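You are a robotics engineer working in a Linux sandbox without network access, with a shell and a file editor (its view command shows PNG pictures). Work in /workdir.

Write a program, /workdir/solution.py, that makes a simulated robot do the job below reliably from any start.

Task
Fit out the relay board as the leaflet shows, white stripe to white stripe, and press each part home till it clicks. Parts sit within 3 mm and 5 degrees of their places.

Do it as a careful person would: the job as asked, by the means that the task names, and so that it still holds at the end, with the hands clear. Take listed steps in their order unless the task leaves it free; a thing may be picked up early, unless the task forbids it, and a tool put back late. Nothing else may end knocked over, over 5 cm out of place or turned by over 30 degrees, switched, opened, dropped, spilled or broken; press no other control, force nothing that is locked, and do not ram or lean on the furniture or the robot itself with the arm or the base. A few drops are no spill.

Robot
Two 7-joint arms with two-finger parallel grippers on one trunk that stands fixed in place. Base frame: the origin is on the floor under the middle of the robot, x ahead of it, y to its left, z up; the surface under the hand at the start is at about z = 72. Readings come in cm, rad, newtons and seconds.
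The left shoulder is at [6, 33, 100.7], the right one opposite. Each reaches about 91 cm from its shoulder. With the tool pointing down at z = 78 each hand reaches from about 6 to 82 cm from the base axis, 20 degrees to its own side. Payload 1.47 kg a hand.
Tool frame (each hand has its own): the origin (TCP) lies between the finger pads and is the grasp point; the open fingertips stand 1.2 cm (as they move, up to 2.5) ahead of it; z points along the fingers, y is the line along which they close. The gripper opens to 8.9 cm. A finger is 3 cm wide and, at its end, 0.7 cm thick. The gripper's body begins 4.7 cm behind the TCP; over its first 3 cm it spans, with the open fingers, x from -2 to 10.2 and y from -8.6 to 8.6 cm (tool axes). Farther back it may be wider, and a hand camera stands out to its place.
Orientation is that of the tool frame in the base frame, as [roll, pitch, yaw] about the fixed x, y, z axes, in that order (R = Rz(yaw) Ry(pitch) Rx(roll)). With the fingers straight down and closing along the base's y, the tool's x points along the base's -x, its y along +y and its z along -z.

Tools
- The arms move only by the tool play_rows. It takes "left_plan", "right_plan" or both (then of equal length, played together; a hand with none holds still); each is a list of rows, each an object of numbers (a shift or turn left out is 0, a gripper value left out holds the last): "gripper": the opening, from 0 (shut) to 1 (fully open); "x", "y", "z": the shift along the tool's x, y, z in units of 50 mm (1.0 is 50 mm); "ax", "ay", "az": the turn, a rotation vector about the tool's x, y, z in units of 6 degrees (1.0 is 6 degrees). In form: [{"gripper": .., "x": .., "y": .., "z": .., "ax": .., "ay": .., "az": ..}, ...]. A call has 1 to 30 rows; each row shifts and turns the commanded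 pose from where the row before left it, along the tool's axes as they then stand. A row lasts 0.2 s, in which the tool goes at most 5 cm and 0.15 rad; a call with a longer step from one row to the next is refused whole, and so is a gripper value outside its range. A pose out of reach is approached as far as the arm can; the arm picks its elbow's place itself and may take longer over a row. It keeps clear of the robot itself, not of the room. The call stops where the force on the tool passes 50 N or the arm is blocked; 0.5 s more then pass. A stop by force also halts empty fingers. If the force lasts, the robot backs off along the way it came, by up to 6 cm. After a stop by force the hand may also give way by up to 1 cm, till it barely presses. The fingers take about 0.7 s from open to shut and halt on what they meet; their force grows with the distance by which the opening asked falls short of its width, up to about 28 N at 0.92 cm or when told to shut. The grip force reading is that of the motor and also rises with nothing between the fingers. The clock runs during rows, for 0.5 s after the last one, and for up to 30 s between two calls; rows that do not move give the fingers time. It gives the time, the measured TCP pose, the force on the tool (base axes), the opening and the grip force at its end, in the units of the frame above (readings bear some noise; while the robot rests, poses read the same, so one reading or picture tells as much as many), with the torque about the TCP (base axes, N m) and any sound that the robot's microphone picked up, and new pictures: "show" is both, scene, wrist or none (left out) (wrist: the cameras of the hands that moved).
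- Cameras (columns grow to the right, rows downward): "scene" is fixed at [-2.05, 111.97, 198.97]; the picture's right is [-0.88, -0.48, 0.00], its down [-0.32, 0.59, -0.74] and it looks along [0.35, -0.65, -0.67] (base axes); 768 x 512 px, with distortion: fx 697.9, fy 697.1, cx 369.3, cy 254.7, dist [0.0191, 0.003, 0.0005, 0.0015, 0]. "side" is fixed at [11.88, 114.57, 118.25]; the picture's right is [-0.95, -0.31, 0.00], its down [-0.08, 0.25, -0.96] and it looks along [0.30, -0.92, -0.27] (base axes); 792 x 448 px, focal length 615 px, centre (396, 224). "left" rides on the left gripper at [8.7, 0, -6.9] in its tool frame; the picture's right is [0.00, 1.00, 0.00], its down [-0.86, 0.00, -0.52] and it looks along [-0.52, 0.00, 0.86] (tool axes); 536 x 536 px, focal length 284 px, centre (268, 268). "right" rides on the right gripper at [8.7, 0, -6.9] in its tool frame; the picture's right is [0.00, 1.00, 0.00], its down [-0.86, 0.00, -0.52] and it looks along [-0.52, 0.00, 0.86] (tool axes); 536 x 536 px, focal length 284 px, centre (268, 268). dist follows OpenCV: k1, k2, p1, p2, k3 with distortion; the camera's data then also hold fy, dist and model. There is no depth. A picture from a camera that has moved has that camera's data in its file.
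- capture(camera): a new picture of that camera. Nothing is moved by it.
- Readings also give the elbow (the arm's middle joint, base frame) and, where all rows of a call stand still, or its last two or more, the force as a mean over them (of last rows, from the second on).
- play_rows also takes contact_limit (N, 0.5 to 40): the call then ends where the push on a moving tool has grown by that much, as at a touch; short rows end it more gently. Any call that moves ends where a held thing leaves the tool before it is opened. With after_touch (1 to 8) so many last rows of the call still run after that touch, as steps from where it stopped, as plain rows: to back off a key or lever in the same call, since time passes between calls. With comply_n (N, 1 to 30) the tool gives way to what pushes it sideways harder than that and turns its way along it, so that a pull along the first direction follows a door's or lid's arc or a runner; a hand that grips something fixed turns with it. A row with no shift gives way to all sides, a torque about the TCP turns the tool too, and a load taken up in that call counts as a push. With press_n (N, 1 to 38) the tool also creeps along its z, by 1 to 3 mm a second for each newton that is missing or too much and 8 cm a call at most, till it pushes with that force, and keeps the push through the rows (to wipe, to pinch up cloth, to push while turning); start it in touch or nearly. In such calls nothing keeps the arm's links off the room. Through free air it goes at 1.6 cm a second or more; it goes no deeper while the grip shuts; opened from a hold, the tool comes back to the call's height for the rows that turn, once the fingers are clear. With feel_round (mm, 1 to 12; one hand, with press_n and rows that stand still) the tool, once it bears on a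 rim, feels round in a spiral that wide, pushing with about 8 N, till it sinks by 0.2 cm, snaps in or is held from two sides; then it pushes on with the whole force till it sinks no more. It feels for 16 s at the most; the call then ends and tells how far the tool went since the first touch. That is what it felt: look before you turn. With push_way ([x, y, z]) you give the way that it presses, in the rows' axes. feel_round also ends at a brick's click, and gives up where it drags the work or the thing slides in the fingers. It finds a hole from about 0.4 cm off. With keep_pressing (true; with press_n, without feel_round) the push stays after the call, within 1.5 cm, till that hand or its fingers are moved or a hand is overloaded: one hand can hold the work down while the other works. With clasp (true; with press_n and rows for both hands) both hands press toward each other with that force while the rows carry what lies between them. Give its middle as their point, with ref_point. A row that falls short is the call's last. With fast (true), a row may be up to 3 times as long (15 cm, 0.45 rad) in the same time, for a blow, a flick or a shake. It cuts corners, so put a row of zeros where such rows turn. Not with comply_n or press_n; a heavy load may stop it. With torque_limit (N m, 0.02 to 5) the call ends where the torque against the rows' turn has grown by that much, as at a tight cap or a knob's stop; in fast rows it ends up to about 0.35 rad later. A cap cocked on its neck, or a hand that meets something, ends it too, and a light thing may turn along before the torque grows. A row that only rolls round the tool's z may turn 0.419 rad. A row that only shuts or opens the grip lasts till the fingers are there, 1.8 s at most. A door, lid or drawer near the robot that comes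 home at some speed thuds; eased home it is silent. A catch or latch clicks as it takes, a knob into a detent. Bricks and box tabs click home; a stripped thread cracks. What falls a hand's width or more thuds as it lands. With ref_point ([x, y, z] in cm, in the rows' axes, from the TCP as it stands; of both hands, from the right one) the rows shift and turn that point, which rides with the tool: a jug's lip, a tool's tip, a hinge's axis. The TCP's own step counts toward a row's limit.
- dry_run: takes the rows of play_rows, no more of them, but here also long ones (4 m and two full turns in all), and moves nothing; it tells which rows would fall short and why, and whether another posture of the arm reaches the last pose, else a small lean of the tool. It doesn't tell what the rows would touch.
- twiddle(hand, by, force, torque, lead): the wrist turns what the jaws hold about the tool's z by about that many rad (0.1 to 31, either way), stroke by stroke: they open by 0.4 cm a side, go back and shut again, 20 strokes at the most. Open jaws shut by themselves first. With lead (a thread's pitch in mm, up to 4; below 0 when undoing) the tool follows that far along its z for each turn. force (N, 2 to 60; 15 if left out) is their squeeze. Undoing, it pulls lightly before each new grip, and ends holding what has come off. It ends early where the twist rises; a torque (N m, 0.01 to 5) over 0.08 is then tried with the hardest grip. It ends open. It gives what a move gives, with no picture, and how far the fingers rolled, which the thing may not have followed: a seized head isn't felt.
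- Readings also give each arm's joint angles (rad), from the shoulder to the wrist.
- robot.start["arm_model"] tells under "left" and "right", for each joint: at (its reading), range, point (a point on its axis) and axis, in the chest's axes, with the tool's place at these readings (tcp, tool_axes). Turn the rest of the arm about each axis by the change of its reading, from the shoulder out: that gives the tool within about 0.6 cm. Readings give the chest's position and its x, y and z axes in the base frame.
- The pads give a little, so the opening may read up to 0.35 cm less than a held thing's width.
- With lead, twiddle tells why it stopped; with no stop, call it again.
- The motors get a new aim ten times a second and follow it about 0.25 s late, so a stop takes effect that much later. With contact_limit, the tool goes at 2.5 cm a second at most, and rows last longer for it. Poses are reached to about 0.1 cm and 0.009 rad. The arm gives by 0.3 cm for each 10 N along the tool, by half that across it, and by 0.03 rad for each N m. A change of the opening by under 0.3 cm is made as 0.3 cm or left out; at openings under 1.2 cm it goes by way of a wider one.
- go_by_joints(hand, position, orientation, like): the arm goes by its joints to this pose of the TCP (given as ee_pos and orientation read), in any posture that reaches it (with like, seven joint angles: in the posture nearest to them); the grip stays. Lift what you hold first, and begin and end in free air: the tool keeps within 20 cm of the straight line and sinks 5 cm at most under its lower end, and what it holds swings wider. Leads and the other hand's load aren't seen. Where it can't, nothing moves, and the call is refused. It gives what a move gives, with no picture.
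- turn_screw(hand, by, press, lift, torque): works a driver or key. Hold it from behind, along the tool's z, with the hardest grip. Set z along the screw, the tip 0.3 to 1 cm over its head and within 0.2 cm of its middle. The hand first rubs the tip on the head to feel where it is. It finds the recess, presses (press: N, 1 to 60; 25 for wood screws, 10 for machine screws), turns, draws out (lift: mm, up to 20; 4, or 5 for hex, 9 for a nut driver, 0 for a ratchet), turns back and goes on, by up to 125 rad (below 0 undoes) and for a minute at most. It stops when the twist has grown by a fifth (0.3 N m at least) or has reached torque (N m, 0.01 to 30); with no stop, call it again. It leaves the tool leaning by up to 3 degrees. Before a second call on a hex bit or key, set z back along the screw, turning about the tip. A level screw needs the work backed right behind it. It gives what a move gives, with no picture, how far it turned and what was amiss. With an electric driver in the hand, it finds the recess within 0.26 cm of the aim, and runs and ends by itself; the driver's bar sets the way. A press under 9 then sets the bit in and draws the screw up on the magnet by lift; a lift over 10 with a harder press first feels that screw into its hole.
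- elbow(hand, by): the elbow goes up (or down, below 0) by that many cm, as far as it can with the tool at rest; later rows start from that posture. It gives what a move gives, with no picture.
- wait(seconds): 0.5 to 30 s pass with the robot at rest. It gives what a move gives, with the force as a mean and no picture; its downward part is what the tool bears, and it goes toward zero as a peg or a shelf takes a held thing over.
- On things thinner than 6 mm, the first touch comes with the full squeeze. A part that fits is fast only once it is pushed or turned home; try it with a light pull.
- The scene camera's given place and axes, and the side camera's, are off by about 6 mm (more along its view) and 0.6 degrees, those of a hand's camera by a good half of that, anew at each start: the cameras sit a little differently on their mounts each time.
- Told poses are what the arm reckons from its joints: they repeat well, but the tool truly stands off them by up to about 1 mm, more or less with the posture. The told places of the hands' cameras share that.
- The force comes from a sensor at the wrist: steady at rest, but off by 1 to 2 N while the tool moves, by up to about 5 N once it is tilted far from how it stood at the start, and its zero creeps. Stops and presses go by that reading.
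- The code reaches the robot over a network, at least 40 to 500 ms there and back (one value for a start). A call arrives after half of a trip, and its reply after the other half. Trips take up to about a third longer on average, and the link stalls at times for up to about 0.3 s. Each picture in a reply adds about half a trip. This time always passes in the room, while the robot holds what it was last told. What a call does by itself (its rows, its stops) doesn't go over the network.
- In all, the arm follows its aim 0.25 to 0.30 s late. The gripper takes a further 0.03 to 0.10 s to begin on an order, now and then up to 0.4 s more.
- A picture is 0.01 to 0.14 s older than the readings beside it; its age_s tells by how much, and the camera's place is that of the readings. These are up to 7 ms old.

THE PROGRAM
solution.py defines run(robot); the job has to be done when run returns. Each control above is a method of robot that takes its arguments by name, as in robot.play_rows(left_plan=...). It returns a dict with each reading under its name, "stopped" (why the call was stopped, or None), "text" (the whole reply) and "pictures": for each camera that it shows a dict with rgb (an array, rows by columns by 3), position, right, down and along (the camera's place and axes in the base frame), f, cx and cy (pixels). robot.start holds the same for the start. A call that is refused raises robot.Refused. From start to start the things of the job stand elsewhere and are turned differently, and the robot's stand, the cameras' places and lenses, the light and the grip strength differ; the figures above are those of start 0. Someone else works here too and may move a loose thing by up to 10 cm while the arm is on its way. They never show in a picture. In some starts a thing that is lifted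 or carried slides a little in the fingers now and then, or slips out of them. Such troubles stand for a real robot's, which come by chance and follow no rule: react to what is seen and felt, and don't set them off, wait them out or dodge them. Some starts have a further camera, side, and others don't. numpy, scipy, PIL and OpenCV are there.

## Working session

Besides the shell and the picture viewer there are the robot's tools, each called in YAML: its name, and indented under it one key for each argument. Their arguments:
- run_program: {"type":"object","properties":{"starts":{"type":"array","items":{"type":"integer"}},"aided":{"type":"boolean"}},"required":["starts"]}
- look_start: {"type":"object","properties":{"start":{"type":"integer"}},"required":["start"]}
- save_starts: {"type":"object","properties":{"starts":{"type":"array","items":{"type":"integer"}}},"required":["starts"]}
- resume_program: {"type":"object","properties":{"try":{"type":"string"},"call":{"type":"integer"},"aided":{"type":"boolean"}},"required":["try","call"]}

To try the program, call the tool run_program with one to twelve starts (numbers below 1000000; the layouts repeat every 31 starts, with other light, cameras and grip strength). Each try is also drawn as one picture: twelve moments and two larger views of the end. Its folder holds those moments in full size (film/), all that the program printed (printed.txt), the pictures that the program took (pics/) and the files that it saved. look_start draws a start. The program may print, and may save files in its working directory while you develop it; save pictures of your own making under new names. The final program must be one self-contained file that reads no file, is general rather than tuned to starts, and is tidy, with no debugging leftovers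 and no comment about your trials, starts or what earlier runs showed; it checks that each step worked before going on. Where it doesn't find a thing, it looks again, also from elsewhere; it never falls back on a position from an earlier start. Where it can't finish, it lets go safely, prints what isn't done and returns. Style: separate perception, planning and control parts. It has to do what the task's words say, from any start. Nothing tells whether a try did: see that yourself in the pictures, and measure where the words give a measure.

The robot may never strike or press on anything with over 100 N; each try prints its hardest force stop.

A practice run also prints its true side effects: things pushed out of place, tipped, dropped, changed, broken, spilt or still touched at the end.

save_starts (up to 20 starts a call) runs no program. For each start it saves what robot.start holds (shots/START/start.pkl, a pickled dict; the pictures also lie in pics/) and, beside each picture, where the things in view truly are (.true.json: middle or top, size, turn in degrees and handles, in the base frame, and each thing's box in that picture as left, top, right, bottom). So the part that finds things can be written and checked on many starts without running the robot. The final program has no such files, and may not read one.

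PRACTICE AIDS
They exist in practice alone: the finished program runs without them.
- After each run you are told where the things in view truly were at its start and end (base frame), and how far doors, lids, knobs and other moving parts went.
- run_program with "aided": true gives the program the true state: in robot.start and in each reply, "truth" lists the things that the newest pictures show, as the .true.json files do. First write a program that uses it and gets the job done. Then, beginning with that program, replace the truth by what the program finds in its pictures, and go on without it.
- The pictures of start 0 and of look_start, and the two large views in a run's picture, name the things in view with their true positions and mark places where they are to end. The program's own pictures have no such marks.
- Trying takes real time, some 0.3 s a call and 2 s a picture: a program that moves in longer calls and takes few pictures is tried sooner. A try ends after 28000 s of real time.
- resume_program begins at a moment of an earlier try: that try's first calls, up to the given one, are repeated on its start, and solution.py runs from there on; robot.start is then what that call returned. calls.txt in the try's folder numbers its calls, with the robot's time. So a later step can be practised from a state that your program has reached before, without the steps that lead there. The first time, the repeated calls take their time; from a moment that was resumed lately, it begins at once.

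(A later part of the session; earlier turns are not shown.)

```bash
cd /workdir; sed -n 330,860p solution.py
```

```text
    def shape_block(self, stripe=None, base=0.0, rim=None):
        x, y, top = self.half
        shoulder = top - (rim[2] if rim else 0)
        self.add_box(span((-x, x), (-y, y), (base - top, shoulder)), BODY,
                     lids=[1] * (not rim) + [-1] * (not base))
        if base:
            self.add_box(span((-x, x), (-y, y), (-top, base - top)), GREY, lids=[-1])
        if rim:
            self.hull.append(span((-rim[0], rim[0]), (-rim[1], rim[1]), (shoulder, top), "part"))
            self.add_box(self.hull[-1], BODY)
        self.stripe = np.zeros((0, 6))
        if stripe:
            across, along = stripe[:2], (-stripe[2], stripe[2])
            self.add_edges(rectangle(across, along, top, 0.22), 1)
            line = segment((np.mean(across), along[0], top), (np.mean(across), along[1], top), 0.2)
            self.stripe = np.c_[line[:, :3], np.tile(Z, (len(line), 1))]

    def shape_can(self, stripe, chamfer, disc):
        radius, _, top = self.half
        facet = np.array([radius * np.cos(np.pi / 16), radius * np.sin(np.pi / 16), top])
        self.hull = [Box(turn(Z, angle), facet, "part") for angle in np.arange(0, 180, 22.5)]
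        out = turn(Z, np.arange(5, 360, 10))[:, :3, 0]
        for ring, z, sign in ((radius, -top, 0), (radius - chamfer, top - chamfer, 0),
                              (disc, top, 1)):
            self.add_edges(np.c_[ring * out + z * Z, np.cross(Z, out)], sign)
        for ring, z, area in ((0.4 * radius, -top, 0.2), (0.8 * radius, -top, 0.39),
                              (radius, top, 0.15)):
            self.add_skin(ring * out[::3] + z * Z, np.sign(z) * Z, area, GREY)
        for z in np.linspace(-0.9, 0.9, 10) * top:
            self.add_skin(radius * out[::2] + z * Z, out[::2], 4 * np.pi * radius * top / 180, GREY)
        for side in (1, -1):
            foot = radius * turn(Z, side * stripe)[:3, 0]
            ends = [foot - top * Z, foot + (top - 3 * chamfer) * Z, foot * disc / radius + top * Z]
            self.add_edges(segment(*ends[:2][::side], 0.25), 1)
            self.add_edges(segment(*[end + chamfer * Z for end in ends[1:][::side]], 0.1, 0.2), 1)
        out = turn(Z, np.linspace(-0.85, 0.85, 7) * stripe)[:, :3, 0]
        on_side = [np.c_[radius * out + z * top * Z, out] for z in (-0.6, 0, 0.6)]
        on_top = np.c_[(radius + disc) / 2 * out + top * Z, unit(out / 3 + Z)]
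        self.stripe = np.concatenate(on_side + [on_top])

    def nearest(self, pose, expected):
        """The pose or, for a part without a stripe, its twin if that is more as expected."""
        twins = [pose] if len(self.stripe) else pose @ turn(Z, self.rolls)
        return min(twins, key=lambda twin: apart(twin, expected)[1])

    def outline(self, eye):
        """The edges that show from an eye given in the part's frame."""
        core = placed(np.eye(4), self.hull, -0.1 if self.round else -0.015)
        edges = self.edges[~hidden(self.edges[:, :3], eye, core)]
        radius, distance = self.half[0], np.hypot(*eye[:2])
        if not self.round or distance < 1.5 * radius:
            return edges
        angles = np.arctan2(eye[1], eye[0]) + np.array([1, -1]) * np.arccos(radius / distance)
        feet = radius * turn(Z, np.degrees(angles))[:, :3, 0]
        sides = np.concatenate([segment(p - self.top * Z, p + self.top * Z, 0.2) for p in feet])
        return np.r_[edges, np.c_[sides, np.zeros(len(sides))]]


RELAY = dict(half=(1.38, 1.38, 1.34), rolls=(0, 90, 180, 270), covers=(1.2, 1.1), base=0.25,
             stripe=(0.72, 1.2, 1.2),
             blades=[(0.87, 0, 0.04, 0.315), (0, 0.84, 0.315, 0.04), (0, -0.84, 0.315, 0.04),
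                     (-0.7, 0, 0.315, 0.04)])
KINDS = {kind.name: kind for kind in (
    Kind("red relay", "red", **RELAY),
    Kind("blue relay", "blue", **RELAY),
    Kind("terminal block", "green", (0.725, 1.293, 1.045), rolls=(0, 180), covers=(0.8, 0.9),
         blades=[(0.27, 0, 0.04, 0.2), (-0.15, 0.8, 0.2, 0.04), (-0.15, -0.8, 0.2, 0.04)],
         stripe=(0.38, 0.64, 1.17)),
    Kind("fuse", "yellow", (0.4, 1.44, 1.085), rolls=(0, 180), covers=(0.9, 0.9),
         blades=[(0, 0.8, 0.04, 0.4), (0, -0.8, 0.04, 0.4)], rim=(0.595, 1.48, 0.38)),
    Kind("capacitor", "grey", (1.49, 1.49, 1.99), rolls=range(0, 360, 4), covers=(2.0, 1.6),
         blades=[(0, 0.5, 0.25, 0.04), (0, -0.6, 0.04, 0.25)],
         stripe=27, chamfer=0.06, disc=1.175))}


# ======================================================================================
# Perception: pictures and edge fitting
# ======================================================================================

# From this row down, a wrist picture shows the hand's own body.
PALM_ROW = 450
# The distance of a held part, judged by its size, comes out a little long and is this uncertain.
RANGE_BIAS, RANGE_DOUBT = 0.08, 0.09
# A paint is a wedge among the tints (red against green, blue against green): its direction, its
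# least and most depth, and its flare. Strong light pales yellow and turns blue towards cyan.
PAINTS = {"red": ((0.99, -0.15), 0.45, 9, 0.35), "blue": ((-0.72, 0.69), 0.2, 9, 0.55),
          "yellow": ((0.0, -1.0), 0.24, 9, 0.35), "green": ((-0.84, -0.54), 0.22, 9, 0.35),
          "brown": ((0.74, -0.67), 0.09, 0.55, 0.35)}


class Camera:
    """A wrist camera: the correction of its told place, and the tint it gives to grey things."""

    def __init__(self):
        self.mount = np.eye(4)
        self.tint = np.zeros(3, np.float32)


class View:
    """One wrist picture, with the hands as they stood when it was taken."""

    def __init__(self, hand, camera, picture, tools, widths):
        self.hand, self.camera, self.raw, self.tool = hand, camera, picture["rgb"], tools[hand]
        axes = np.c_[picture["right"], picture["down"], picture["along"]]
        self.told = frame(Rotation.from_matrix(axes).as_matrix(), picture["position"])
        self.focal = picture["f"]
        self.centre = np.array([picture["cx"], picture["cy"]]) - 0.5
        self.size = np.array([self.raw.shape[1], PALM_ROW])
        self.hands = placed(tools[hand], finger_boxes(widths[hand]))
        self.hands += placed(tools[OTHER[hand]], hand_boxes(widths[OTHER[hand]]))

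    @property
    def pose(self):
        return self.told @ self.camera.mount

    @property
    def eye(self):
        return self.pose[:3, 3]

    def pixels(self, seen):
        """Where points given in the camera's frame fall in the picture."""
        return self.centre + self.focal * seen[..., :2] / np.maximum(seen[..., 2:], 0.3)

    def project(self, points):
        return self.pixels(carry(inverse(self.pose), points))

    def at_depth(self, seen, expected):
        """A seen point, slid along its ray to the distance of an expected one."""
        ray = unit(seen - self.eye)
        return seen + ray * ((expected - seen) @ ray)

    def ranged(self, seen, expected, doubts):
        """The likeliest point on a seen one's ray, given where it is expected and how surely."""
        ray = unit(seen - self.eye)
        pull, seen = ray / doubts ** 2, seen - RANGE_BIAS * ray
        if np.linalg.norm(np.cross(expected - seen, ray)) > 0.5:
            return seen
        return seen + ray * (pull @ (expected - seen)) / (pull @ ray + RANGE_DOUBT ** -2)

    def inside(self, pixels, margin=0):
        return ((pixels >= margin) & (pixels < self.size - margin)).all(-1)

    def colours(self):
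        """Red and blue against green, and brightness, all on a log scale."""
        smooth = blurred(self.raw[:PALM_ROW].astype(np.float32), 0.8)
        red, green, blue = cv2.split(np.log(smooth + 6))
        return np.dstack([red - green, blue - green, (red + green + blue) / 3]) - self.camera.tint

    def silhouette(self, boxes, grow=0.0):
        """Mask of the pixels that the boxes cover."""
        canvas = np.zeros(self.size[::-1], np.uint8)
        for box in placed(inverse(self.pose), boxes, grow):
            seen = box_skin(box, 6.0)
            corners = self.pixels(seen[seen[:, 2] > 0.5])
            if len(corners) > 2:
                hull = cv2.convexHull(np.clip(corners * 8, -3e4, 3e4).astype(np.int32))
                cv2.fillConvexPoly(canvas, hull, 1, shift=3)
        return canvas > 0


def blurred(image, width):
    return cv2.GaussianBlur(image, (0, 0), width)


def lookup(image, pixels, smooth=cv2.INTER_LINEAR):
    """An image's values at the given pixels; zero outside."""
    flat = pixels.reshape(len(pixels), -1, 2).astype(np.float32)
    return cv2.remap(image, flat, None, smooth).reshape(pixels.shape[:-1] + image.shape[2:])


def likeness(colours, paint):
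    """How well colours suit a paint, from 0 to 1."""
    red, blue = colours[..., 0], colours[..., 1]
    if paint == "grey":
        return np.clip((0.27 - np.hypot(red, blue)) / 0.13, 0, 1)
    (a, b), least, most, flare = PAINTS[paint]
    depth, aside = a * red + b * blue, np.abs(a * blue - b * red)
    margin = np.min([depth - least, most - depth, 0.07 + flare * depth - aside], 0)
    return np.clip(0.5 + margin / 0.1, 0, 1)


def find_edges(view, pixels, along, sign, reach):
    """Offset and strength of the best edge across each given bit of outline."""
    across = np.c_[along[:, 1], -along[:, 0]]
    steps = np.arange(-reach - 1.5, reach + 1.51, 0.25)
    line = pixels[:, None] + steps[:, None] * across[:, None]
    image = view.raw.astype(np.float32)
    profile = sum(lookup(image, line + k * along[:, None], cv2.INTER_CUBIC) for k in (-1, 0, 1)) / 3
    slope = 4 * ndimage.gaussian_filter1d(profile, 2.5, axis=1, order=1)
    height = np.where(sign[:, None] == 0, np.linalg.norm(slope, axis=2),
                      np.maximum(0, slope.sum(2) / 1.73 * sign[:, None]))
    middle, steps = height[:, 1:-1], steps[1:-1]
    peak = (middle > height[:, :-2]) & (middle >= height[:, 2:]) & (np.abs(steps) <= reach)
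    merit = np.where(peak, np.sqrt(middle) * np.exp(-(steps / reach) ** 2), 0)
    best, rows = merit.argmax(1), np.arange(len(pixels))
    a, b, c = (height[rows, best + k] for k in range(3))
    offset = steps[best] + 0.125 * (a - c) / np.minimum(a - 2 * b + c, -1e-6)
    contrast = b / (3.0 + 0.04 * profile[rows, best + 1].mean(1))
    return across, offset, np.where(merit.max(1) > 0, np.clip(contrast - 0.5, 0, 1), 0)


def edge_equations(view, pose, outline, reach):
    """For each bit of outline in view: its change with the pose, its offset and its weight."""
    seen_from = inverse(view.pose) @ pose
    seen = carry(seen_from, outline[:, :3])
    pixels = view.pixels(seen)
    along = view.pixels(seen + 0.01 * outline[:, 3:6] @ seen_from[:3, :3].T) - pixels
    usable = view.inside(pixels, reach + 3) & (seen[:, 2] > 2)
    usable &= np.linalg.norm(along, axis=1) * seen[:, 2] > 0.002 * view.focal
    if not usable.any():
        return np.zeros((0, 6)), np.zeros((0, 2)), np.zeros(0), np.zeros(0)
    outline, seen, pixels, along = (each[usable] for each in (outline, seen, pixels, unit(along)))
    across, offset, weight = find_edges(view, pixels, along, outline[:, 6], reach)
    ray = np.c_[across, -(across * seen[:, :2]).sum(1) / seen[:, 2]] * view.focal / seen[:, 2:]
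    push = ray @ seen_from[:3, :3]
    change = np.c_[push, np.cross(outline[:, :3], push)]
    return change, across * view.focal / seen[:, 2:], offset, weight


Fit = namedtuple("Fit", "pose information support")


def fit_edges(pose, views, outline_of, reaches, leeway, play=0.04):
    """Moves a model till its outline lies on the pictures' edges.

    outline_of(view, pose) gives the bits in sight. leeway is how far the pose may be off, as six
    numbers; play is how far each picture's told place may be. support is the share of the
    outline that ends on an edge.
    """
    start, slips = pose, np.zeros(2 * len(views))
    prior = 1 / np.r_[leeway, np.full(len(slips), play if len(views) > 1 else 1e-4)] ** 2
    for reach in reaches:
        blocks = []
        for i, view in enumerate(views):
            outline = outline_of(view, pose)
            change, slide, offset, weight = edge_equations(view, pose, outline, reach)
            spread = np.zeros((len(offset), len(slips)))
            spread[:, 2 * i:2 * i + 2] = slide
            blocks.append(np.c_[change, spread, offset, weight])
        table = np.concatenate(blocks)
        change, offset, weight = table[:, :-2], table[:, -2], table[:, -1]
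        gone = np.r_[untwist(inverse(start) @ pose), np.zeros(len(slips))]
        step = np.r_[np.zeros(6), slips]
        for scale in np.geomspace(reach, max(0.4, reach / 4), 4):
            trust = weight / (1 + ((offset - change @ step) / scale) ** 2) ** 2 / 0.7 ** 2
            information = change.T @ (change * trust[:, None]) + np.diag(prior)
            step = np.linalg.solve(information, change.T @ (trust * offset) - prior * gone)
        pose, slips = pose @ twist(step[:6]), step[6:]
    hits = weight * np.exp(-((offset - change @ step) / 0.9) ** 2)
    return Fit(pose, information[:6, :6], hits.sum() / max(len(hits), 20))


# ======================================================================================
# Perception: the board, the cameras' true places and the rest of the table
# ======================================================================================


def pattern_score(views, pattern, blur):
    """A function that tells how well poses of a pattern match the views, up to about 1.

    A pattern has rows of a point, how green it is and how much brighter than its surroundings.
    """
    cues = []
    for view in views:
        red, blue, bright = cv2.split(view.colours())
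        is_open = np.float32(~view.silhouette(view.hands, 0.15))
        green = np.clip(8 * np.minimum(-red - 0.11, 0.05 - blue), -1, 1)
        around = blurred(bright * is_open, 4 * blur) / (blurred(is_open, 4 * blur) + 1e-3)
        brighter = np.clip(2 * (bright - around), -1, 1)
        cues.append(blurred(np.dstack([green * is_open, brighter * is_open]), blur))

    def score(poses):
        points = carry(poses, pattern[:, :3])
        seen = sum(lookup(cue, view.project(points)) for view, cue in zip(views, cues))
        return (seen * pattern[:, 3:]).sum((1, 2)) / np.abs(pattern[:, 3:]).sum() / len(views)

    return score


def board_pattern():
    """The green board with its grey sockets and their white stripes."""
    flat = ground_grid((-9.0, 9.6), (-13.5, 13.6), PCB_LEVEL, 0.9).reshape(-1, 3)
    off_socket = np.min([box_distance(b, flat) for b in BOARD[2:]], 0) > 0.6
    on_pcb = box_distance(BOARD[1], flat) < 0.01
    rows = [np.c_[flat, 2.0 * on_pcb - 1, 0 * on_pcb][off_socket]]
    for name, (x, y) in SOCKETS.items():
        for dx, dy in itertools.product((-1.446, -0.7, 0.6, 1.446), (-1.1, -0.4, 0.4, 1.1)):
            bright = 2 * np.sign(dx) if abs(dx) > 1 and name != "FUSE" else 0
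            rows.append([[x + dx, y + dy, 0, -2, bright]])
    return np.concatenate(rows)


def rim_pattern(inside, outside):
    """The pattern of a bright thing on the table, from points in and round its outline."""
    return np.concatenate([np.c_[points, np.tile([0, sign / len(points)], (len(points), 1))]
                           for points, sign in ((inside, 1), (outside, -1))])


def fit_board(view, pose, reaches, cover=()):
    """The board's pose as one picture shows it; cover lists boxes that may stand in the way."""
    def outline_of(view, pose):
        boxes = placed(pose, BOARD[2:], -0.02) + placed(np.eye(4), view.hands + list(cover), 0.15)
        return BOARD_OUTLINE[~hidden(carry(pose, BOARD_OUTLINE[:, :3]), view.eye, boxes)]

    return fit_edges(pose, [view], outline_of, reaches, [1, 1, 1, 0.02, 0.02, 0.05])


def sight_board(view, guesses, spread, rng):
    """The fit of the board near the best of the guesses, or None."""
    score = pattern_score([view], board_pattern(), 1.5)
    pose, match = max((climb(score, guess[None], spread, rng) for guess in guesses),
                      key=lambda found: found[1])
    fit = fit_board(view, pose, (4, 3, 2, 1.5))
    return fit if match > 0.25 and fit.support > 0.5 else None


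def find_board(view, rng):
    """The board's pose from one picture, or None."""
    grid = ground_grid(*WORK_AREA, TABLE_GUESS + SOCKET_HEIGHT + PCB_LEVEL, 0.5)
    green = likeness(view.colours(), "green")
    share = ndimage.uniform_filter(lookup(green, view.project(grid)), 32)
    for _ in range(3):
        x, y, _ = grid[np.unravel_index(share.argmax(), share.shape)]
        guesses = shift(x, y, TABLE_GUESS + SOCKET_HEIGHT) @ turn(Z, np.arange(0, 360, 90))
        fit = sight_board(view, guesses, [1.5, 2.5, 0.2, 0, 0, 0.25], rng)
        if fit:
            return fit.pose
        share[np.hypot(grid[..., 0] - x, grid[..., 1] - y) < 12] = 0
    return None


def sight_fingers(views):
    """The fit of a hand's open fingers in the mean of its pictures, which blurs all else."""
    mean = copy.copy(views[0])
    mean.raw = np.mean([view.raw for view in views], 0)
    leeway = [1, 1, 1, 0.03, 0.03, 0.03]
    return fit_edges(mean.tool, [mean], lambda view, pose: pad_outline(), (7, 4, 2), leeway)


def calibrate(views, board, rng):
    """Sets the cameras' mounts and tints from their views of the board; returns its pose."""
    sightings, cameras = [], {view.hand: view.camera for view in views}

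    def note(view, fit, truly):
        seen = inverse(view.pose) @ fit.pose
        lever = np.eye(6)
        lever[:3, 3:] = np.cross(np.eye(3), inverse(seen)[:3, 3])
        arm_error = lever @ np.diag([0.04] * 3 + [0.001] * 3) ** 2 @ lever.T
        weight = np.linalg.cholesky(np.linalg.inv(np.linalg.inv(fit.information) + arm_error)).T
        sightings.append((view, seen, weight, truly))

    def unpack(x):
        mounts = dict(zip(cameras, twist(x[4:].reshape(-1, 6))))
        return shift(x[:3]) @ turn(Z, np.degrees(x[3])), mounts

    def misfit(x):
        board, mounts = unpack(x)
        rows = [weight @ untwist(inverse(view.told @ mounts[view.hand] @ seen) @ truly(board))
                for view, seen, weight, truly in sightings]
        play = x[4:].reshape(-1, 6) / ([0.4] * 3 + [0.007] * 3)
        return np.r_[np.ravel(rows), play.ravel(), (x[2] - SOCKET_HEIGHT - TABLE_GUESS) / 0.04]

    for hand, camera in cameras.items():
        own, greys = [view for view in views if view.hand == hand], []
        fingers = sight_fingers(own)
        if fingers.support > 0.7:
            note(own[0], fingers, lambda board, tool=own[0].tool: tool)
        for view in own:
            fit = sight_board(view, [board], [0.5, 0.5, 0.3, 0, 0, 0.01], rng)
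            if fit:
                note(view, fit, lambda board: board)
                tops = view.project(carry(fit.pose, GREY_SPOTS))
                greys += list(lookup(view.colours(), tops[None])[0, view.inside(tops, 3)])
        if greys:
            camera.tint = camera.tint + np.float32(np.median(greys, 0) * [1, 1, 0])
    start = np.r_[untwist(board)[[0, 1, 2, 5]], np.zeros(6 * len(cameras))]
    board, mounts = unpack(least_squares(misfit, start, loss="soft_l1", f_scale=2).x)
    for hand, camera in cameras.items():
        camera.mount = mounts[hand]
    return board


def find_leaflet(views, board, rng):
    """The pose of the leaflet that stands behind the board."""
    def border(grow):
        foot = [(-min(grow, 0), y, 0) for y in np.linspace(-19, 19, 14)]
        sides = [(0, side * (21 + grow), z) for side in (1, -1) for z in np.linspace(1.5, 9, 7)]
        points = carry(LEAFLET_SLOPE, np.array([(0, y, x) for x, y, _ in foot] + sides))
        points[:len(foot), 0] -= max(grow, 0)
        return points

    score = pattern_score(views, rim_pattern(border(-0.6), border(0.8)), 2.0)
    places = ground_grid((9, 24), (-18, 18), -SOCKET_HEIGHT, 1.0).reshape(-1, 3)
    guesses = board @ frame(position=places)
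    return climb(score, guesses, [0.8, 2, 0, 0, 0, 0.06], rng)[0]


def find_holders(views, board, rng):
    """The poses of the white blocks on both sides of the board."""
    x, y, top = HOLDER.half * [1, 1, 2]
    inside = rectangle((0.7 - x, x - 0.7), (0.7 - y, y - 0.7), top, 1.5)[:, :3]
    outside = rectangle((-x - 1.3, x + 1.3), (-y - 1.3, y + 1.3), 0.5, 1.5)[:, :3]
    score = pattern_score(views, rim_pattern(inside, outside), 3.0)
    outline = rectangle((-x, x), (-y, y), top, 0.7)
    outline = np.c_[outline, np.ones(len(outline))]

    def outline_of(view, pose):
        return outline[~hidden(carry(pose, outline[:, :3]), view.eye, view.hands)]

    holders = []
    for across in ((16, 34), (-34, -16)):
        places = ground_grid((-14, 6), across, -SOCKET_HEIGHT, 1.5).reshape(-1, 3)
        guesses = board @ frame(position=places)
        pose, _ = climb(score, guesses, [1, 1, 0, 0, 0, 0.15], rng)
        fit = fit_edges(pose, views, outline_of, (6, 3, 2), [1, 1, 1e-3, 1e-4, 1e-4, 0.1])
        if fit.support > 0.4:
            holders.append(fit.pose)
    return holders


# ======================================================================================
# Perception: the parts
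# ======================================================================================

SURFACES = ("table", "grey", "pcb", "socket", "holder", "clutter", "hand", "part")
PLAIN_STRIPE = 0.15
COLOUR_BINS = (np.array([-1.5, -2.0, 1.5]), np.array([0.03, 0.03, 0.12]), (100, 100, 36))


class Evidence:
    """What a picture's pixels say for something standing in front of the known things."""

    def __init__(self, view, known, table, place=None, radius=7.0):
        self.view, self.low, high = view, np.zeros(2, int), view.size
        if place is not None:
            middle = view.project(place)
            reach = radius * view.focal / np.linalg.norm(place - view.eye)
            self.low = np.clip(middle - reach, 0, view.size - 8).astype(int)
            high = np.clip(middle + reach, self.low + 8, view.size).astype(int)
        self.window = window = np.s_[self.low[1]:high[1], self.low[0]:high[0]]
        pixels = np.stack(np.meshgrid(*map(np.arange, self.low, high)), -1)
        rays = np.dstack([(pixels - view.centre) / view.focal, np.ones(pixels.shape[:2])])
        rays = rays @ view.pose[:3, :3].T
        self.depth = (view.eye[2] - table) / np.maximum(-rays[..., 2], 1e-3)
        surface = np.zeros(self.depth.shape, int)
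        for box in known + view.hands:
            covered = np.nonzero(view.silhouette([box])[window])
            depth = cast(view.eye, rays[covered], box)
            nearer = depth < self.depth[covered]
            covered = covered[0][nearer], covered[1][nearer]
            self.depth[covered], surface[covered] = depth[nearer], SURFACES.index(box.paint)
        self.colours = view.colours()[window]
        self.novelty = np.zeros(surface.shape, np.float32)
        for index in np.unique(surface):
            self.novelty[surface == index] = rarity(self.colours[surface == index])

    def support(self, paint):
        """From -1 where a pixel isn't of this paint to 1 where it is and the background isn't."""
        return likeness(self.colours, paint) * (1 + self.novelty) - 1

    def edges(self):
        """Each pixel's edge as a vector up to 1 long, at twice the angle of the edge's run."""
        image = blurred(self.view.raw[self.window].astype(np.float32), 0.8)
        down, across = np.gradient(image, axis=(0, 1)) / (3 + 0.04 * image.mean(2, keepdims=True))
        field = ((down - 1j * across) ** 2).sum(2) / (1 + (down ** 2 + across ** 2).sum(2))
        return ndimage.gaussian_filter(field, 1.0)

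    def read(self, points):
        """Rows and columns of the points' pixels, and whether each point is in sight."""
        seen = carry(inverse(self.view.pose), points)
        pixels = np.rint(self.view.pixels(seen) - self.low).astype(int)
        kept = np.clip(pixels, 0, np.array(self.depth.shape[::-1]) - 1)
        at = kept[..., 1], kept[..., 0]
        in_front = (seen[..., 2] > 2) & (seen[..., 2] < self.depth[at] + 0.4)
        return at, in_front & (kept == pixels).all(-1)


def rarity(colours):
    """Near 1 for the colours that few of the given ones share."""
    low, step, shape = COLOUR_BINS
    bins = np.clip((colours - low) / step, 0, np.array(shape) - 1).astype(int)
    bins -= bins.min(0)
    counts = np.zeros(bins.max(0) + 1, np.float32)
    np.add.at(counts, tuple(bins.T), 1 / (len(bins) * step.prod()))
    density = ndimage.gaussian_filter(counts, (0.8, 0.8, 1.5), mode="constant")[tuple(bins.T)]
    return 1 / (1 + (density / 15) ** 2)


def part_score(kind, evidences):
    """A function that gives, for poses of a part, the area that it explains in each picture."""
    layers = [np.dstack([e.support(kind.paint), e.support("grey")]) for e in evidences]
    points, normals, paints = kind.skin[:, :3], kind.skin[:, 3:6], kind.skin[:, 6].astype(int)
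    below = points[:, 2] < -kind.top - 0.01

    def score(poses):
        total, world = [], carry(poses, points)
        for evidence, layer in zip(evidences, layers):
            eye = carry(inverse(poses), evidence.view.eye[None])
            rays = unit(eye - points)
            area = np.maximum(0, (rays * normals).sum(-1))
            rise = (-kind.top - points[below, 2:]) / np.maximum(rays[:, below, 2:], 1e-3)
            through = points[below, :2] + rise * rays[:, below, :2]
            area[:, below] *= 2 * (np.abs(through) > kind.half[:2]).any(-1)
            at, in_sight = evidence.read(world)
            total.append((area * in_sight * layer[(*at, paints)]).sum(1))
        return np.array(total)

    return score


def vote(kind, evidences, grid, allowed, count):
    """The likeliest places of a part on a grid of points, from how it looks in several views."""
    total, seen = 0, 1.0
    for evidence in evidences:
        at, in_sight = evidence.read(grid)
        total = total + in_sight * np.maximum(evidence.support(kind.paint)[at], 0)
        seen = seen + in_sight
    share = total / seen
    width = 0.55 * np.sqrt(kind.half[1] * kind.top) / 0.5
    blob = ndimage.gaussian_filter(share, (0, width, width))
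    blob -= 0.7 * ndimage.gaussian_filter(share, (0, 3 * width, 3 * width))
    blob, places = blob * allowed, []
    while len(places) < count and blob.max() > 0.06:
        places.append(grid[np.unravel_index(blob.argmax(), blob.shape)])
        blob[np.linalg.norm(grid[..., :2] - places[-1][:2], axis=-1) < 2.5] = 0
    return places


def visible_outline(kind, pose, view, known):
    outline = kind.outline(carry(inverse(pose), view.eye))
```

```bash
cd /workdir; sed -n 860,1330p solution.py
```

```text
    outline = kind.outline(carry(inverse(pose), view.eye))
    cover = [box for box in known + view.hands if box.paint != "pcb"]
    return outline[~hidden(carry(pose, outline[:, :3]), view.eye, cover)]


def fit_part(kind, pose, views, known, reaches, leeway=(0.5, 0.5, 0.5, 0.15, 0.15, 0.15)):
    return fit_edges(pose, views, lambda view, pose: visible_outline(kind, pose, view, known),
                     reaches, leeway)


def pad_frame(kind, pose, closing):
    """A frame in a pinched part whose y is square to the two faces that lie on the pads."""
    x, y, _ = closing @ pose[:3, :3]
    roll = np.degrees(np.arctan2(-x, y))
    return turn(Z, roll if kind.round else 90 * np.round(roll / 90))


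def settled(kind, pose, tool):
    """The pose that a part takes when the pads of this tool shut on it."""
    closing = tool[:3, 1]
    across = (pose @ pad_frame(kind, pose, closing))[:3, 1]
    squared = Rotation.align_vectors(closing, across)[0].as_matrix() @ pose[:3, :3]
    return frame(squared, pose[:3, 3] + closing * ((tool - pose)[:3, 3] @ closing))


def fit_pinched(kind, pose, tool, views):
    """Fits a part that lies flat on both pads; one with a narrow rim may rock between them."""
    pads = pad_frame(kind, pose, tool[:3, 1])

    def outline_of(view, pose):
        outline = visible_outline(kind, pose @ inverse(pads), view, [])
        return np.c_[outline[:, :3] @ pads[:3, :3], outline[:, 3:6] @ pads[:3, :3], outline[:, 6]]

    start = frame(settled(kind, pose, tool)[:3, :3], pose[:3, 3]) @ pads
    leeway = [0.3, 0.3, 0.3, 0.03 if kind.rocks else 0.004, 0.03, 0.05 if kind.round else 0.003]
    fit = fit_edges(start, views, outline_of, (2.5, 2, 1.5), leeway)
    return fit._replace(pose=fit.pose @ inverse(pads))


def find_stripe(kind, pose, evidences):
    """The pose turned so that x points to the white stripe, and how plainly the stripe shows.

    That is below zero where a stripe ought to be in sight and isn't there.
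    """
    if not len(kind.stripe):
        return pose, 0.0
    poses = pose @ turn(Z, kind.rolls)
    points = carry(poses, kind.stripe[:, :3])
    normals = kind.stripe[:, 3:] @ np.swapaxes(poses[:, :3, :3], 1, 2)
    whites, weights = [], []
    for evidence in evidences:
        at, in_sight = evidence.read(points)
        facing = (unit(evidence.view.eye - points) * normals).sum(-1)
        weight = in_sight * np.clip(4 * facing - 0.8, 0, 1)
        red, blue, bright = np.moveaxis(evidence.colours[at], -1, 0)
        white = bright - (red + blue) / 3 + np.minimum(np.minimum(red, blue), 0)
        whites.append(white - (white * weight).sum(0) / (weight.sum(0) + 1e-6))
        weights.append(weight)
    white, weight = np.hstack(whites), np.hstack(weights)
    total = weight.sum(1) + 2
    mean = (white * weight).sum(1) / total
    whiteness = mean - 0.6 * np.sqrt(((white - mean[:, None]) ** 2 * weight).sum(1) / total)
    best = whiteness.argmax()
    away = np.abs((kind.rolls - kind.rolls[best] + 180) % 360 - 180) > 45
    lead = whiteness[best] - whiteness[away].max()
    due = 0.4 * min(weight.sum(1).min() / len(kind.stripe), 1)
    return (poses[best] if lead > PLAIN_STRIPE else pose), lead - due


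Sighting = namedtuple("Sighting", "pose support convincing merit")
QUARTER_TURNS = frame(Rotation.create_group("O").as_matrix())
RESTING_TURNS = (turn(Z, np.arange(0, 360, 15))[:, None] @ np.r_[
    turn(Y, 90) @ turn(Z, np.arange(0, 360, 90)), turn(Y, np.array([0, 180]))]).reshape(-1, 4, 4)
NUDGE = np.array([0.3, 0.3, 0.3, 0.1, 0.1, 0.1])
# How far a held part is likely to be from where it is expected, in the base's axes.
SLIDING = np.array([0.08, 0.08, 0.25])
merit = operator.attrgetter("merit")


class Finder:
    """Finds the pose of a part that is near a place in some views."""

    def __init__(self, kind, place, views, known, table, rng):
        self.kind, self.views, self.known, self.table, self.rng = kind, views, known, table, rng
        self.evidences = [Evidence(view, known, table, place) for view in views]
        self.areas = part_score(kind, self.evidences)

    def sunk(self, poses):
        """How far the part would reach into the table."""
        return np.maximum(0, self.table - 0.1 - carry(poses, self.kind.corners)[..., 2].min(-1))

    def score(self, poses):
        return self.areas(poses).mean(0) - 5 * self.sunk(poses)

    def improve(self, guesses, nudges, rounds, size):
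        return climb(self.score, guesses, nudges * NUDGE, self.rng, rounds, size)

    def polish(self, pose):
        """The sighting that results from laying the outline on the edges near a pose."""
        scale = min(view.focal / np.linalg.norm(view.eye - pose[:3, 3]) for view in self.views)
        wide = float(np.clip(round(0.35 * scale), 3, 8))
        pose = fit_part(self.kind, pose, self.views, self.known, (wide, 0.7 * wide)).pose
        for reaches in ((3.5, 2.5), (2, 1.5)):
            pose, stripe = find_stripe(self.kind, pose, self.evidences)
            pose, _, support = fit_part(self.kind, pose, self.views, self.known, reaches)
        fill = self.areas(pose[None])[:, 0] / (4 * self.kind.half[1] * self.kind.top)
        painted = fill.mean() > 0.3
        needed = 0.48 if painted and fill.min() > 0.1 else 0.6 if painted or stripe > 0.45 else 0.75
        doubt = max(0, self.sunk(pose) - 0.3) + 2 * max(0, -stripe)
        convincing = support > needed and doubt < 0.4
        # Shadows look much like a grey part, so that paint counts for less.
        worth = support + fill.mean() * (0.3 if self.kind.paint == "grey" else 1)
        return Sighting(pose, support, convincing, worth - doubt + 0.5 * convincing)

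    def near(self, pose):
        """The sighting near a known pose."""
        found, _ = self.improve(pose[None], 1, 6, 120)
        return max(map(self.polish, (pose, found)), key=merit)

    def anyhow(self, place, *earlier):
        """The sighting near a place, whichever way the part lies; earlier ones take part."""
        guesses = shift(place) @ RESTING_TURNS
        guesses = frame(position=self.rng.normal(size=(len(guesses), 3)) * 0.5) @ guesses
        pose, _ = self.improve(guesses, 2, 5, 120)
        rivals = np.r_[pose @ QUARTER_TURNS, shift(pose[:3, 3]) @ RESTING_TURNS]
        axes = rivals[:, :3, 2]
        sector = np.round(np.arctan2(axes[:, 1], axes[:, 0]) * 4 / np.pi) % 8
        sector = np.where(np.abs(axes[:, 2]) > 0.7, 9 + np.sign(axes[:, 2]), sector)
        firsts = [self.improve(rivals[sector == each], 1, 3, 60) for each in set(sector)]
        firsts.sort(key=lambda found: -found[1])
        finals = [self.improve(found[None], 0.7, 4, 80)[0] for found, _ in firsts[:3]]
        sightings = [*earlier, *map(self.polish, finals)]
        best = max(sightings, key=merit)
        flips = [self.reversed(seen.pose) for seen in sightings if seen.support >= best.support]
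        return max(best, *flips, key=merit)

    def reversed(self, pose):
        """The sighting with the top where a pose has the pins."""
        flips = pose @ turn(X, 180) @ turn(Z, self.kind.rolls)
        tries = 1 if self.kind.round else len(flips)
        return max(map(self.polish, flips[np.argsort(-self.score(flips))[:tries]]), key=merit)

    def slides(self, pose, tool, swing):
        """The poses whose outlines match best, of those that sliding between the pads leads to."""
        moves = ground_grid((-1.8, 1.8), (-1.2, 2.1), 0, 0.12) @ tool[:3, [0, 2, 1]].T
        turned = turn(tool[:3, 1], np.arange(-swing, swing + 1, 5)) @ pose
        turned[:, :3, 3] = pose[:3, 3]
        matched, counted = np.zeros((2, len(turned), *moves.shape[:2]))
        for evidence in self.evidences:
            view, edges = evidence.view, evidence.edges()
            for i, each in enumerate(turned):
                outline = self.kind.outline(carry(inverse(each), view.eye))
                points = carry(each, outline[:, :3])
                ahead = carry(each, outline[:, :3] + 0.01 * outline[:, 3:6])
                run = unit(view.project(ahead) - view.project(points)) @ [1, -1j]
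                at, in_sight = evidence.read(points + moves[:, :, None])
                matched[i] += (in_sight * (edges[at] * run ** 2).real).sum(-1)
                counted[i] += in_sight.sum(-1)
        match = matched / (counted + 20)
        peaks = np.argwhere(match == ndimage.maximum_filter(match, 3))
        highest = peaks[np.argsort(-match[tuple(peaks.T)])[:6]]
        return [shift(moves[j, k]) @ turned[i] for i, j, k in highest]

    def pinched(self, expected, tool):
        """The pose of a part in the fingers of a tool, by the first view above all, or None."""
        kind, views, place = self.kind, self.views, expected[:3, 3]
        # The fewer the views, the more it counts that a pose is as expected.
        habit = 1.0 if len(views) == 1 else 0.25

        def rating(fit):
            tilt, distance = np.linalg.norm((fit.pose - expected)[:3, 2:], axis=0)
            return fit.support - habit * (min(tilt, 0.15) + 0.25 * max(distance - 0.3, 0))

        def fits_of(sighting):
            seen = kind.nearest(sighting.pose, expected)
            askew = Fit(seen, None, sighting.support - 0.15 * habit)
            return [fit_pinched(kind, seen, tool, views), askew]

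        starts = [shift(aside * tool[:3, 1] - drop * Z) @ expected
                  for aside in (-0.1, 0.1) for drop in (-0.2, 0, 0.2, 0.4, 0.6)]
        starts += self.slides(settled(kind, expected, tool), tool, 20 if len(views) == 1 else 50)
        fits = [fit_pinched(kind, start, tool, views) for start in starts]
        fit = max(fits + fits_of(self.near(expected)), key=rating)
        if fit.support < 0.5:
            rivals = fits_of(self.anyhow(place)) + fits_of(self.reversed(fit.pose))
            fit = max([fit] + rivals, key=rating)
        starts = [find_stripe(kind, fit.pose, self.evidences)[0]]
        if kind.round:
            starts += list(fit.pose @ turn(Z, np.array([-18, -12, -6, 6, 12, 18])))
        fit = max([fit] + [fit_pinched(kind, start, tool, views) for start in starts], key=rating)
        if fit.support < 0.35:
            return None
        if len(views) > 1:
            return fit_part(kind, fit.pose, views[:1], [], (2, 1.5), [0.05] * 3 + [0.003] * 3).pose
        return frame(fit.pose[:3, :3], views[0].ranged(fit.pose[:3, 3], place, SLIDING))


def best_views(views, place, known, count):
    """Near views, from different sides, in which nothing known hides a place."""
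    around = place + np.r_[np.eye(3), -np.eye(3)[:2]]
    worth, chosen = np.zeros(len(views)), []
    for i, view in enumerate(views):
        in_sight = ~hidden(around, view.eye, known + view.hands)
        in_sight &= view.inside(view.project(around), 8)
        worth[i] = in_sight.mean() ** 3 / np.linalg.norm(view.eye - place)
    rays = unit(np.reshape([view.eye for view in views], (-1, 3)) - place)
    while len(chosen) < count and worth.max(initial=0) > 0.002:
        chosen.append(worth.argmax())
        worth *= np.minimum(1, np.linalg.norm(rays - rays[chosen[-1]], axis=1) / 0.6)
    return [views[i] for i in chosen]


# ======================================================================================
# Perception: what is known of the table and the things on it
# ======================================================================================


class Part:
    """A part that has been seen: loose on the table, held in a hand or seated."""

    def __init__(self, kind, pose):
        self.kind, self.pose, self.state = kind, pose, "loose"
        self.failures, self.pressed = 0, False

    @property
    def place(self):
        return self.pose[:3, 3]

    @property
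    def boxes(self):
        return placed(self.pose, self.kind.boxes)


class Room:
    """The board, the parts and all that the arms have to keep clear of."""

    def __init__(self, rng):
        self.rng, self.table, self.wall = rng, TABLE_GUESS, WORK_AREA[1][0]
        self.board, self.fixtures, self.clutter = None, [], []
        self.parts, self.seated, self.struck_off = [], {}, []
        self.unexplored = [span((66, 120), (-80, 80), (0, 100)), self.slab(10)]
        self.grid = ground_grid(*WORK_AREA, self.table, 0.5)
        self.bare = self.seen = self.wall_foot = np.zeros(self.grid.shape[:2])
        self.in_use = np.ones(self.grid.shape[:2], bool)

    def slab(self, height):
        """The table and the space above it, up to a height."""
        return span((15, 130), (-100, 130), (0, self.table + height))

    def known(self, but=None):
        """Boxes of the things that pictures are expected to show."""
        parts = [part for part in self.parts if part is not but and part.state != "held"]
        return self.fixtures + [box for part in parts for box in part.boxes]

    def obstacles(self, but=None):
        wall = span((-60, 130), (self.wall - 30, self.wall), (0, 200))
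        return self.known(but) + self.clutter + self.unexplored + [wall]

    def seat(self, kind, socket):
        """The pose of a part that sits in its socket."""
        return self.board @ shift(*SOCKETS[socket], kind.top)

    def note_seated(self, part, socket):
        part.state, part.pose, self.seated[socket] = "seated", self.seat(part.kind, socket), part

    def stands_in(self, part, socket):
        """Whether a part stands in a socket the right way round, be it home or not."""
        seat = self.seat(part.kind, socket)
        distance, angle = apart(part.kind.nearest(part.pose, seat), seat)
        return distance < 1.0 and (abs(part.pose[2, 2]) > 0.95 if part.kind.round else angle < 15)

    def looks_home(self, part, socket, views):
        """Whether the views show a part on its seat, by its outline and by its paint."""
        kind, leeway = part.kind, [0.1] * 3 + [0.015] * 3
        seat = self.seat(kind, socket)
        fit = max((fit_part(kind, seat, views, self.known(part), reaches, leeway)
                   for reaches in ((6, 4, 2, 1.5), (3, 2, 1.5))), key=lambda each: each.support)
        painted, = self.finder(kind, seat[:3, 3], views, part).score(fit.pose[None]) > -1.5
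        distance, angle = apart(fit.pose, seat)
        in_place = fit.support > 0.4 and distance < 0.4 and angle < 5
        return in_place and (painted or kind.paint == "grey")

    def set_board(self, board):
        self.board, self.table = board, board[2, 3] - SOCKET_HEIGHT
        self.fixtures = placed(board, BOARD) + self.fixtures[len(BOARD):]
        if self.unexplored:
            behind = board @ shift(10, 0, -SOCKET_HEIGHT) @ LEAFLET_SLOPE
            self.unexplored = placed(behind, [span((0, 30), (-80, 80), (0, 32))]) + [self.slab(7)]

    def find_fixtures(self, views):
        leaflet = find_leaflet(views, self.board, self.rng)
        self.fixtures = placed(self.board, BOARD) + placed(leaflet, [LEAFLET])
        for holder in find_holders(views, self.board, self.rng):
            self.fixtures += placed(holder, [HOLDER])
        self.unexplored = []

    def map_table(self, views):
        """Notes where the table is bare and where the paler wall begins; the rest is clutter."""
        for view in views:
            is_open = np.float32(~view.silhouette(view.hands + self.known(), 0.3))
            pixels = view.project(self.grid)
            seen = lookup(is_open, pixels) > 0.5
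            colours = lookup(blurred(view.colours(), 1.0), pixels)
            red, blue, bright = cv2.split(np.roll(colours, 2, 1) - np.roll(colours, -2, 1))
            paler = (bright > 0.3) & (blue - red > 0.08)
            paler &= np.roll(seen, 2, 1) & np.roll(seen, -2, 1)
            self.seen, self.wall_foot = self.seen + seen, self.wall_foot + paler
            self.bare = self.bare + seen * (likeness(colours, "brown") > 0.5)
        x, y = self.grid[..., 0], self.grid[..., 1]
        length = 0.5 * ((self.wall_foot > 0.5 * self.seen) & (y < self.board[1, 3] - 25)).sum(0)
        if length.max() > 10:
            self.wall = y[0][length > 0.6 * length.max()].mean() + WALL_MARGIN
        explained = y < self.wall + 1
        for box in self.fixtures:
            explained |= box_distance(box, self.grid + 0.1 * Z) < 2
            explained |= box_distance(box, self.grid + 8 * Z) < 0
        cluttered = ndimage.binary_opening((self.bare == 0) & ~explained, np.ones((11, 11)))
        self.in_use, self.clutter = ~ndimage.binary_dilation(cluttered, iterations=3), []
        self.in_use &= (y > self.wall + 1) & (y < self.board[1, 3] + PARTS_RANGE)
        for j in range(0, cluttered.shape[1], 5):
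            strip = cluttered[:, j:j + 5].any(1) & (x[:, 0] > 32)
            for run, in ndimage.find_objects(ndimage.label(strip)[0]):
                along, across = x[[run.start, run.stop - 1], 0], (y[0, j], y[0, j] + 2.5)
                self.clutter.append(span(along, across, (0, self.table + CLUTTER_HEIGHT)))

    def loose(self, kind):
        return [part for part in self.parts if part.kind is kind and part.state == "loose"]

    def around(self, place, reach, but):
        """The loose parts near a place."""
        return [part for part in self.parts if part.state == "loose" and part is not but
                and np.linalg.norm(part.place - place) < reach]

    def missing(self, kind):
        wanted = sum(name == kind.name for name, _ in LEAFLET_ORDER)
        return wanted - sum(part.kind is kind for part in self.parts)

    def finder(self, kind, place, views, but=None):
        return Finder(kind, place, views, self.known(but), self.table, self.rng)

    def find_parts(self, views):
        """Adds the parts that the views show and that aren't yet listed."""
        for kind in filter(self.missing, KINDS.values()):
            evidences = (Evidence(view, self.known(), self.table) for view in views)
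            heights = kind.half.min() + np.array([0.3, 1.6, 3])
            grid, doubtful = self.grid + np.multiply.outer(heights, Z)[:, None, None], []
            for place in vote(kind, evidences, grid, self.in_use, self.missing(kind) + 4):
                chosen = best_views(views, place, self.known(), 3)
                if self.missing(kind) and len(chosen) > 1 and self.vacant(place):
                    sighting = self.finder(kind, place, chosen).anyhow(place)
                    if sighting.convincing and sighting.support > 0.6:
                        self.add(kind, sighting.pose)
                    elif sighting.convincing:
                        doubtful.append(sighting)
            for sighting in sorted(doubtful, key=lambda seen: self.strikes(seen.pose) - seen.merit):
                self.add(kind, sighting.pose)

    def strikes(self, pose):
        """How often a closer look has failed to show a part at about this place."""
        return sum(apart(pose, other)[0] < 3 for other in self.struck_off)

    def vacant(self, place):
        return all(box_distance(box, place) > 0.3 for box in self.known())

    def add(self, kind, pose):
        if self.missing(kind) and self.vacant(pose[:3, 3]):
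            self.parts.append(Part(kind, pose))

    def check_parts(self, views, parts, afresh=None):
        """Refits those of the loose parts that the views show, and strikes off any that is gone."""
        for part in [part for part in parts if part.state == "loose"]:
            chosen = best_views(views, part.place, self.known(part), 3)
            if len(chosen) > 1:
                finder = self.finder(part.kind, part.place, chosen, part)
                sighting = finder.near(part.pose)
                if part is afresh or not sighting.convincing:
                    sighting = finder.anyhow(part.place, sighting)
                part.pose = sighting.pose
                if not sighting.convincing:
                    self.parts.remove(part)
                    self.struck_off.append(part.pose)


# ======================================================================================
# Planning: the arms
# ======================================================================================

SHOULDER = np.array([6.0, 33.0, 0.0])
UPPER_ARM = np.array([5.25, 0, 29.3])
FOREARM = np.array([-7.75, 0, 34.25])
WRIST = np.array([-7.6, 0, 24.68])
LOWEST = np.array([-3.0, -1.9, -3.0, 0.55, -3.0, 0.12, -2.98])
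HIGHEST = np.array([3.0, 1.9, 3.0, 2.85, 3.0, 2.7, 2.98])
SWIVELS = np.arange(-75, 76, 7.5)
# Balls that cover the left arm: the joint that each rides on, its middle there and its radius.
BALLS = np.array([(1, 0, -8, 0, 6), (1, 0, -5, 9, 5.4), (1, 0, 0, 18, 5), (2, 0, 0, -6, 5),
                  (3, 0, 0, 0, 5.5), (3, 0, 8, 0, 5.6), (3, -4, 6, 6, 5), (3, -7.75, 1, 14, 5),
                  (4, 0, 0, -15, 4.8), (4, 0, -4, -8, 4.8), (4, 0, -7.5, 0, 4.8), (5, 0, 0, 0, 4.6),
                  (6, 0, 0, -10, 4.6), (6, 0, 0, -4, 4.6), (6, 0, 0, 2, 4.6)])
FLANGE = np.array([-1, -1, 1])


def zyz_angles(rotation, sign):
    return np.stack([np.arctan2(sign * rotation[..., 1, 2], sign * rotation[..., 0, 2]),
                     sign * np.arccos(np.clip(rotation[..., 2, 2], -1, 1)),
                     np.arctan2(sign * rotation[..., 2, 1], -sign * rotation[..., 2, 0])], -1)


def square_to(v, axis):
    return unit(v - (v * axis).sum(-1, keepdims=True) * axis)


def corner(a, b, opposite):
    """The angle between two sides of a triangle."""
    return np.arccos(np.clip((a * a + b * b - opposite * opposite) / (2 * a * b), -1, 1))


class Arm:
    """The kinematics of one arm; the right one mirrors the left."""

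    def __init__(self, side, chest):
        self.side = side
        self.shoulder = np.array(chest) + SHOULDER * [1, side, 1]
        self.signs = np.resize([-side, 1], 7)

    def links(self, joints):
        """Rotations and origins of the seven links."""
        angles, rotations, rotation = np.asarray(joints) * self.signs, [], np.eye(3)
        for j in range(7):
            a, b = (0, 1) if j % 2 == 0 else (2, 0)
            step = np.tile(np.eye(3), angles.shape[:-1] + (1, 1))
            step[..., a, a] = step[..., b, b] = np.cos(angles[..., j])
            step[..., b, a], step[..., a, b] = np.sin(angles[..., j]), -np.sin(angles[..., j])
            rotation = rotation @ step
            rotations.append(rotation)
        shoulder = self.shoulder + 0 * angles[..., :3]
        elbow = shoulder + rotations[2] @ UPPER_ARM
        wrist = elbow + rotations[3] @ FOREARM
        return rotations, [shoulder, shoulder, shoulder + rotations[2] @ (UPPER_ARM * Z), elbow,
                           wrist, wrist, wrist + rotations[5] @ (WRIST - 15 * Z)]

    def tool(self, joints):
        rotations, origins = self.links(joints)
        return frame(rotations[6] * FLANGE, origins[5] + rotations[5] @ WRIST)

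    def balls(self, joints):
        rotations, origins = self.links(joints)
        middles = BALLS[:, 1:4] * [1, self.side, 1]
        return np.stack([origins[j] + rotations[j] @ middle
                         for j, middle in zip(BALLS[:, 0].astype(int), middles)], -2)

    def follow(self, joints, tool):
        """The postures after a straight move of the tool, in which the joints turn the least."""
        for share in (1 / 5, 1 / 4, 1 / 3, 1 / 2, 1, 1):
            (rotations, origins), now = self.links(joints), self.tool(joints)
            axes = np.stack([self.signs[j] * rotations[j][..., 2 - j % 2] for j in range(7)], -2)
            levers = now[..., None, :3, 3] - np.stack(origins, -2)
            effects = np.concatenate([np.cross(axes, levers), axes], -1)
            askew = np.cross(now[..., :3, :3], tool[:3, :3], axis=-2).sum(-1) / 2
            due = np.concatenate([tool[:3, 3] - now[..., :3, 3], askew], -1)
            joints = joints + share * (due[..., None] * np.linalg.pinv(effects)).sum(-2)
        return joints

    def holds(self, joints, tools):
        """Which postures are within the joints' ranges and put the tool at its pose."""
        there = np.abs(self.tool(joints) - tools).max((-2, -1)) < 0.01
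        return there & ((joints > LOWEST) & (joints < HIGHEST)).all(-1)

    def solve(self, tools):
        """For each tool pose, a posture for every swivel and shoulder bend, and which are valid."""
        tip, pointing = tools[:, None, :3, 3], tools[:, None, :3, 2]
```

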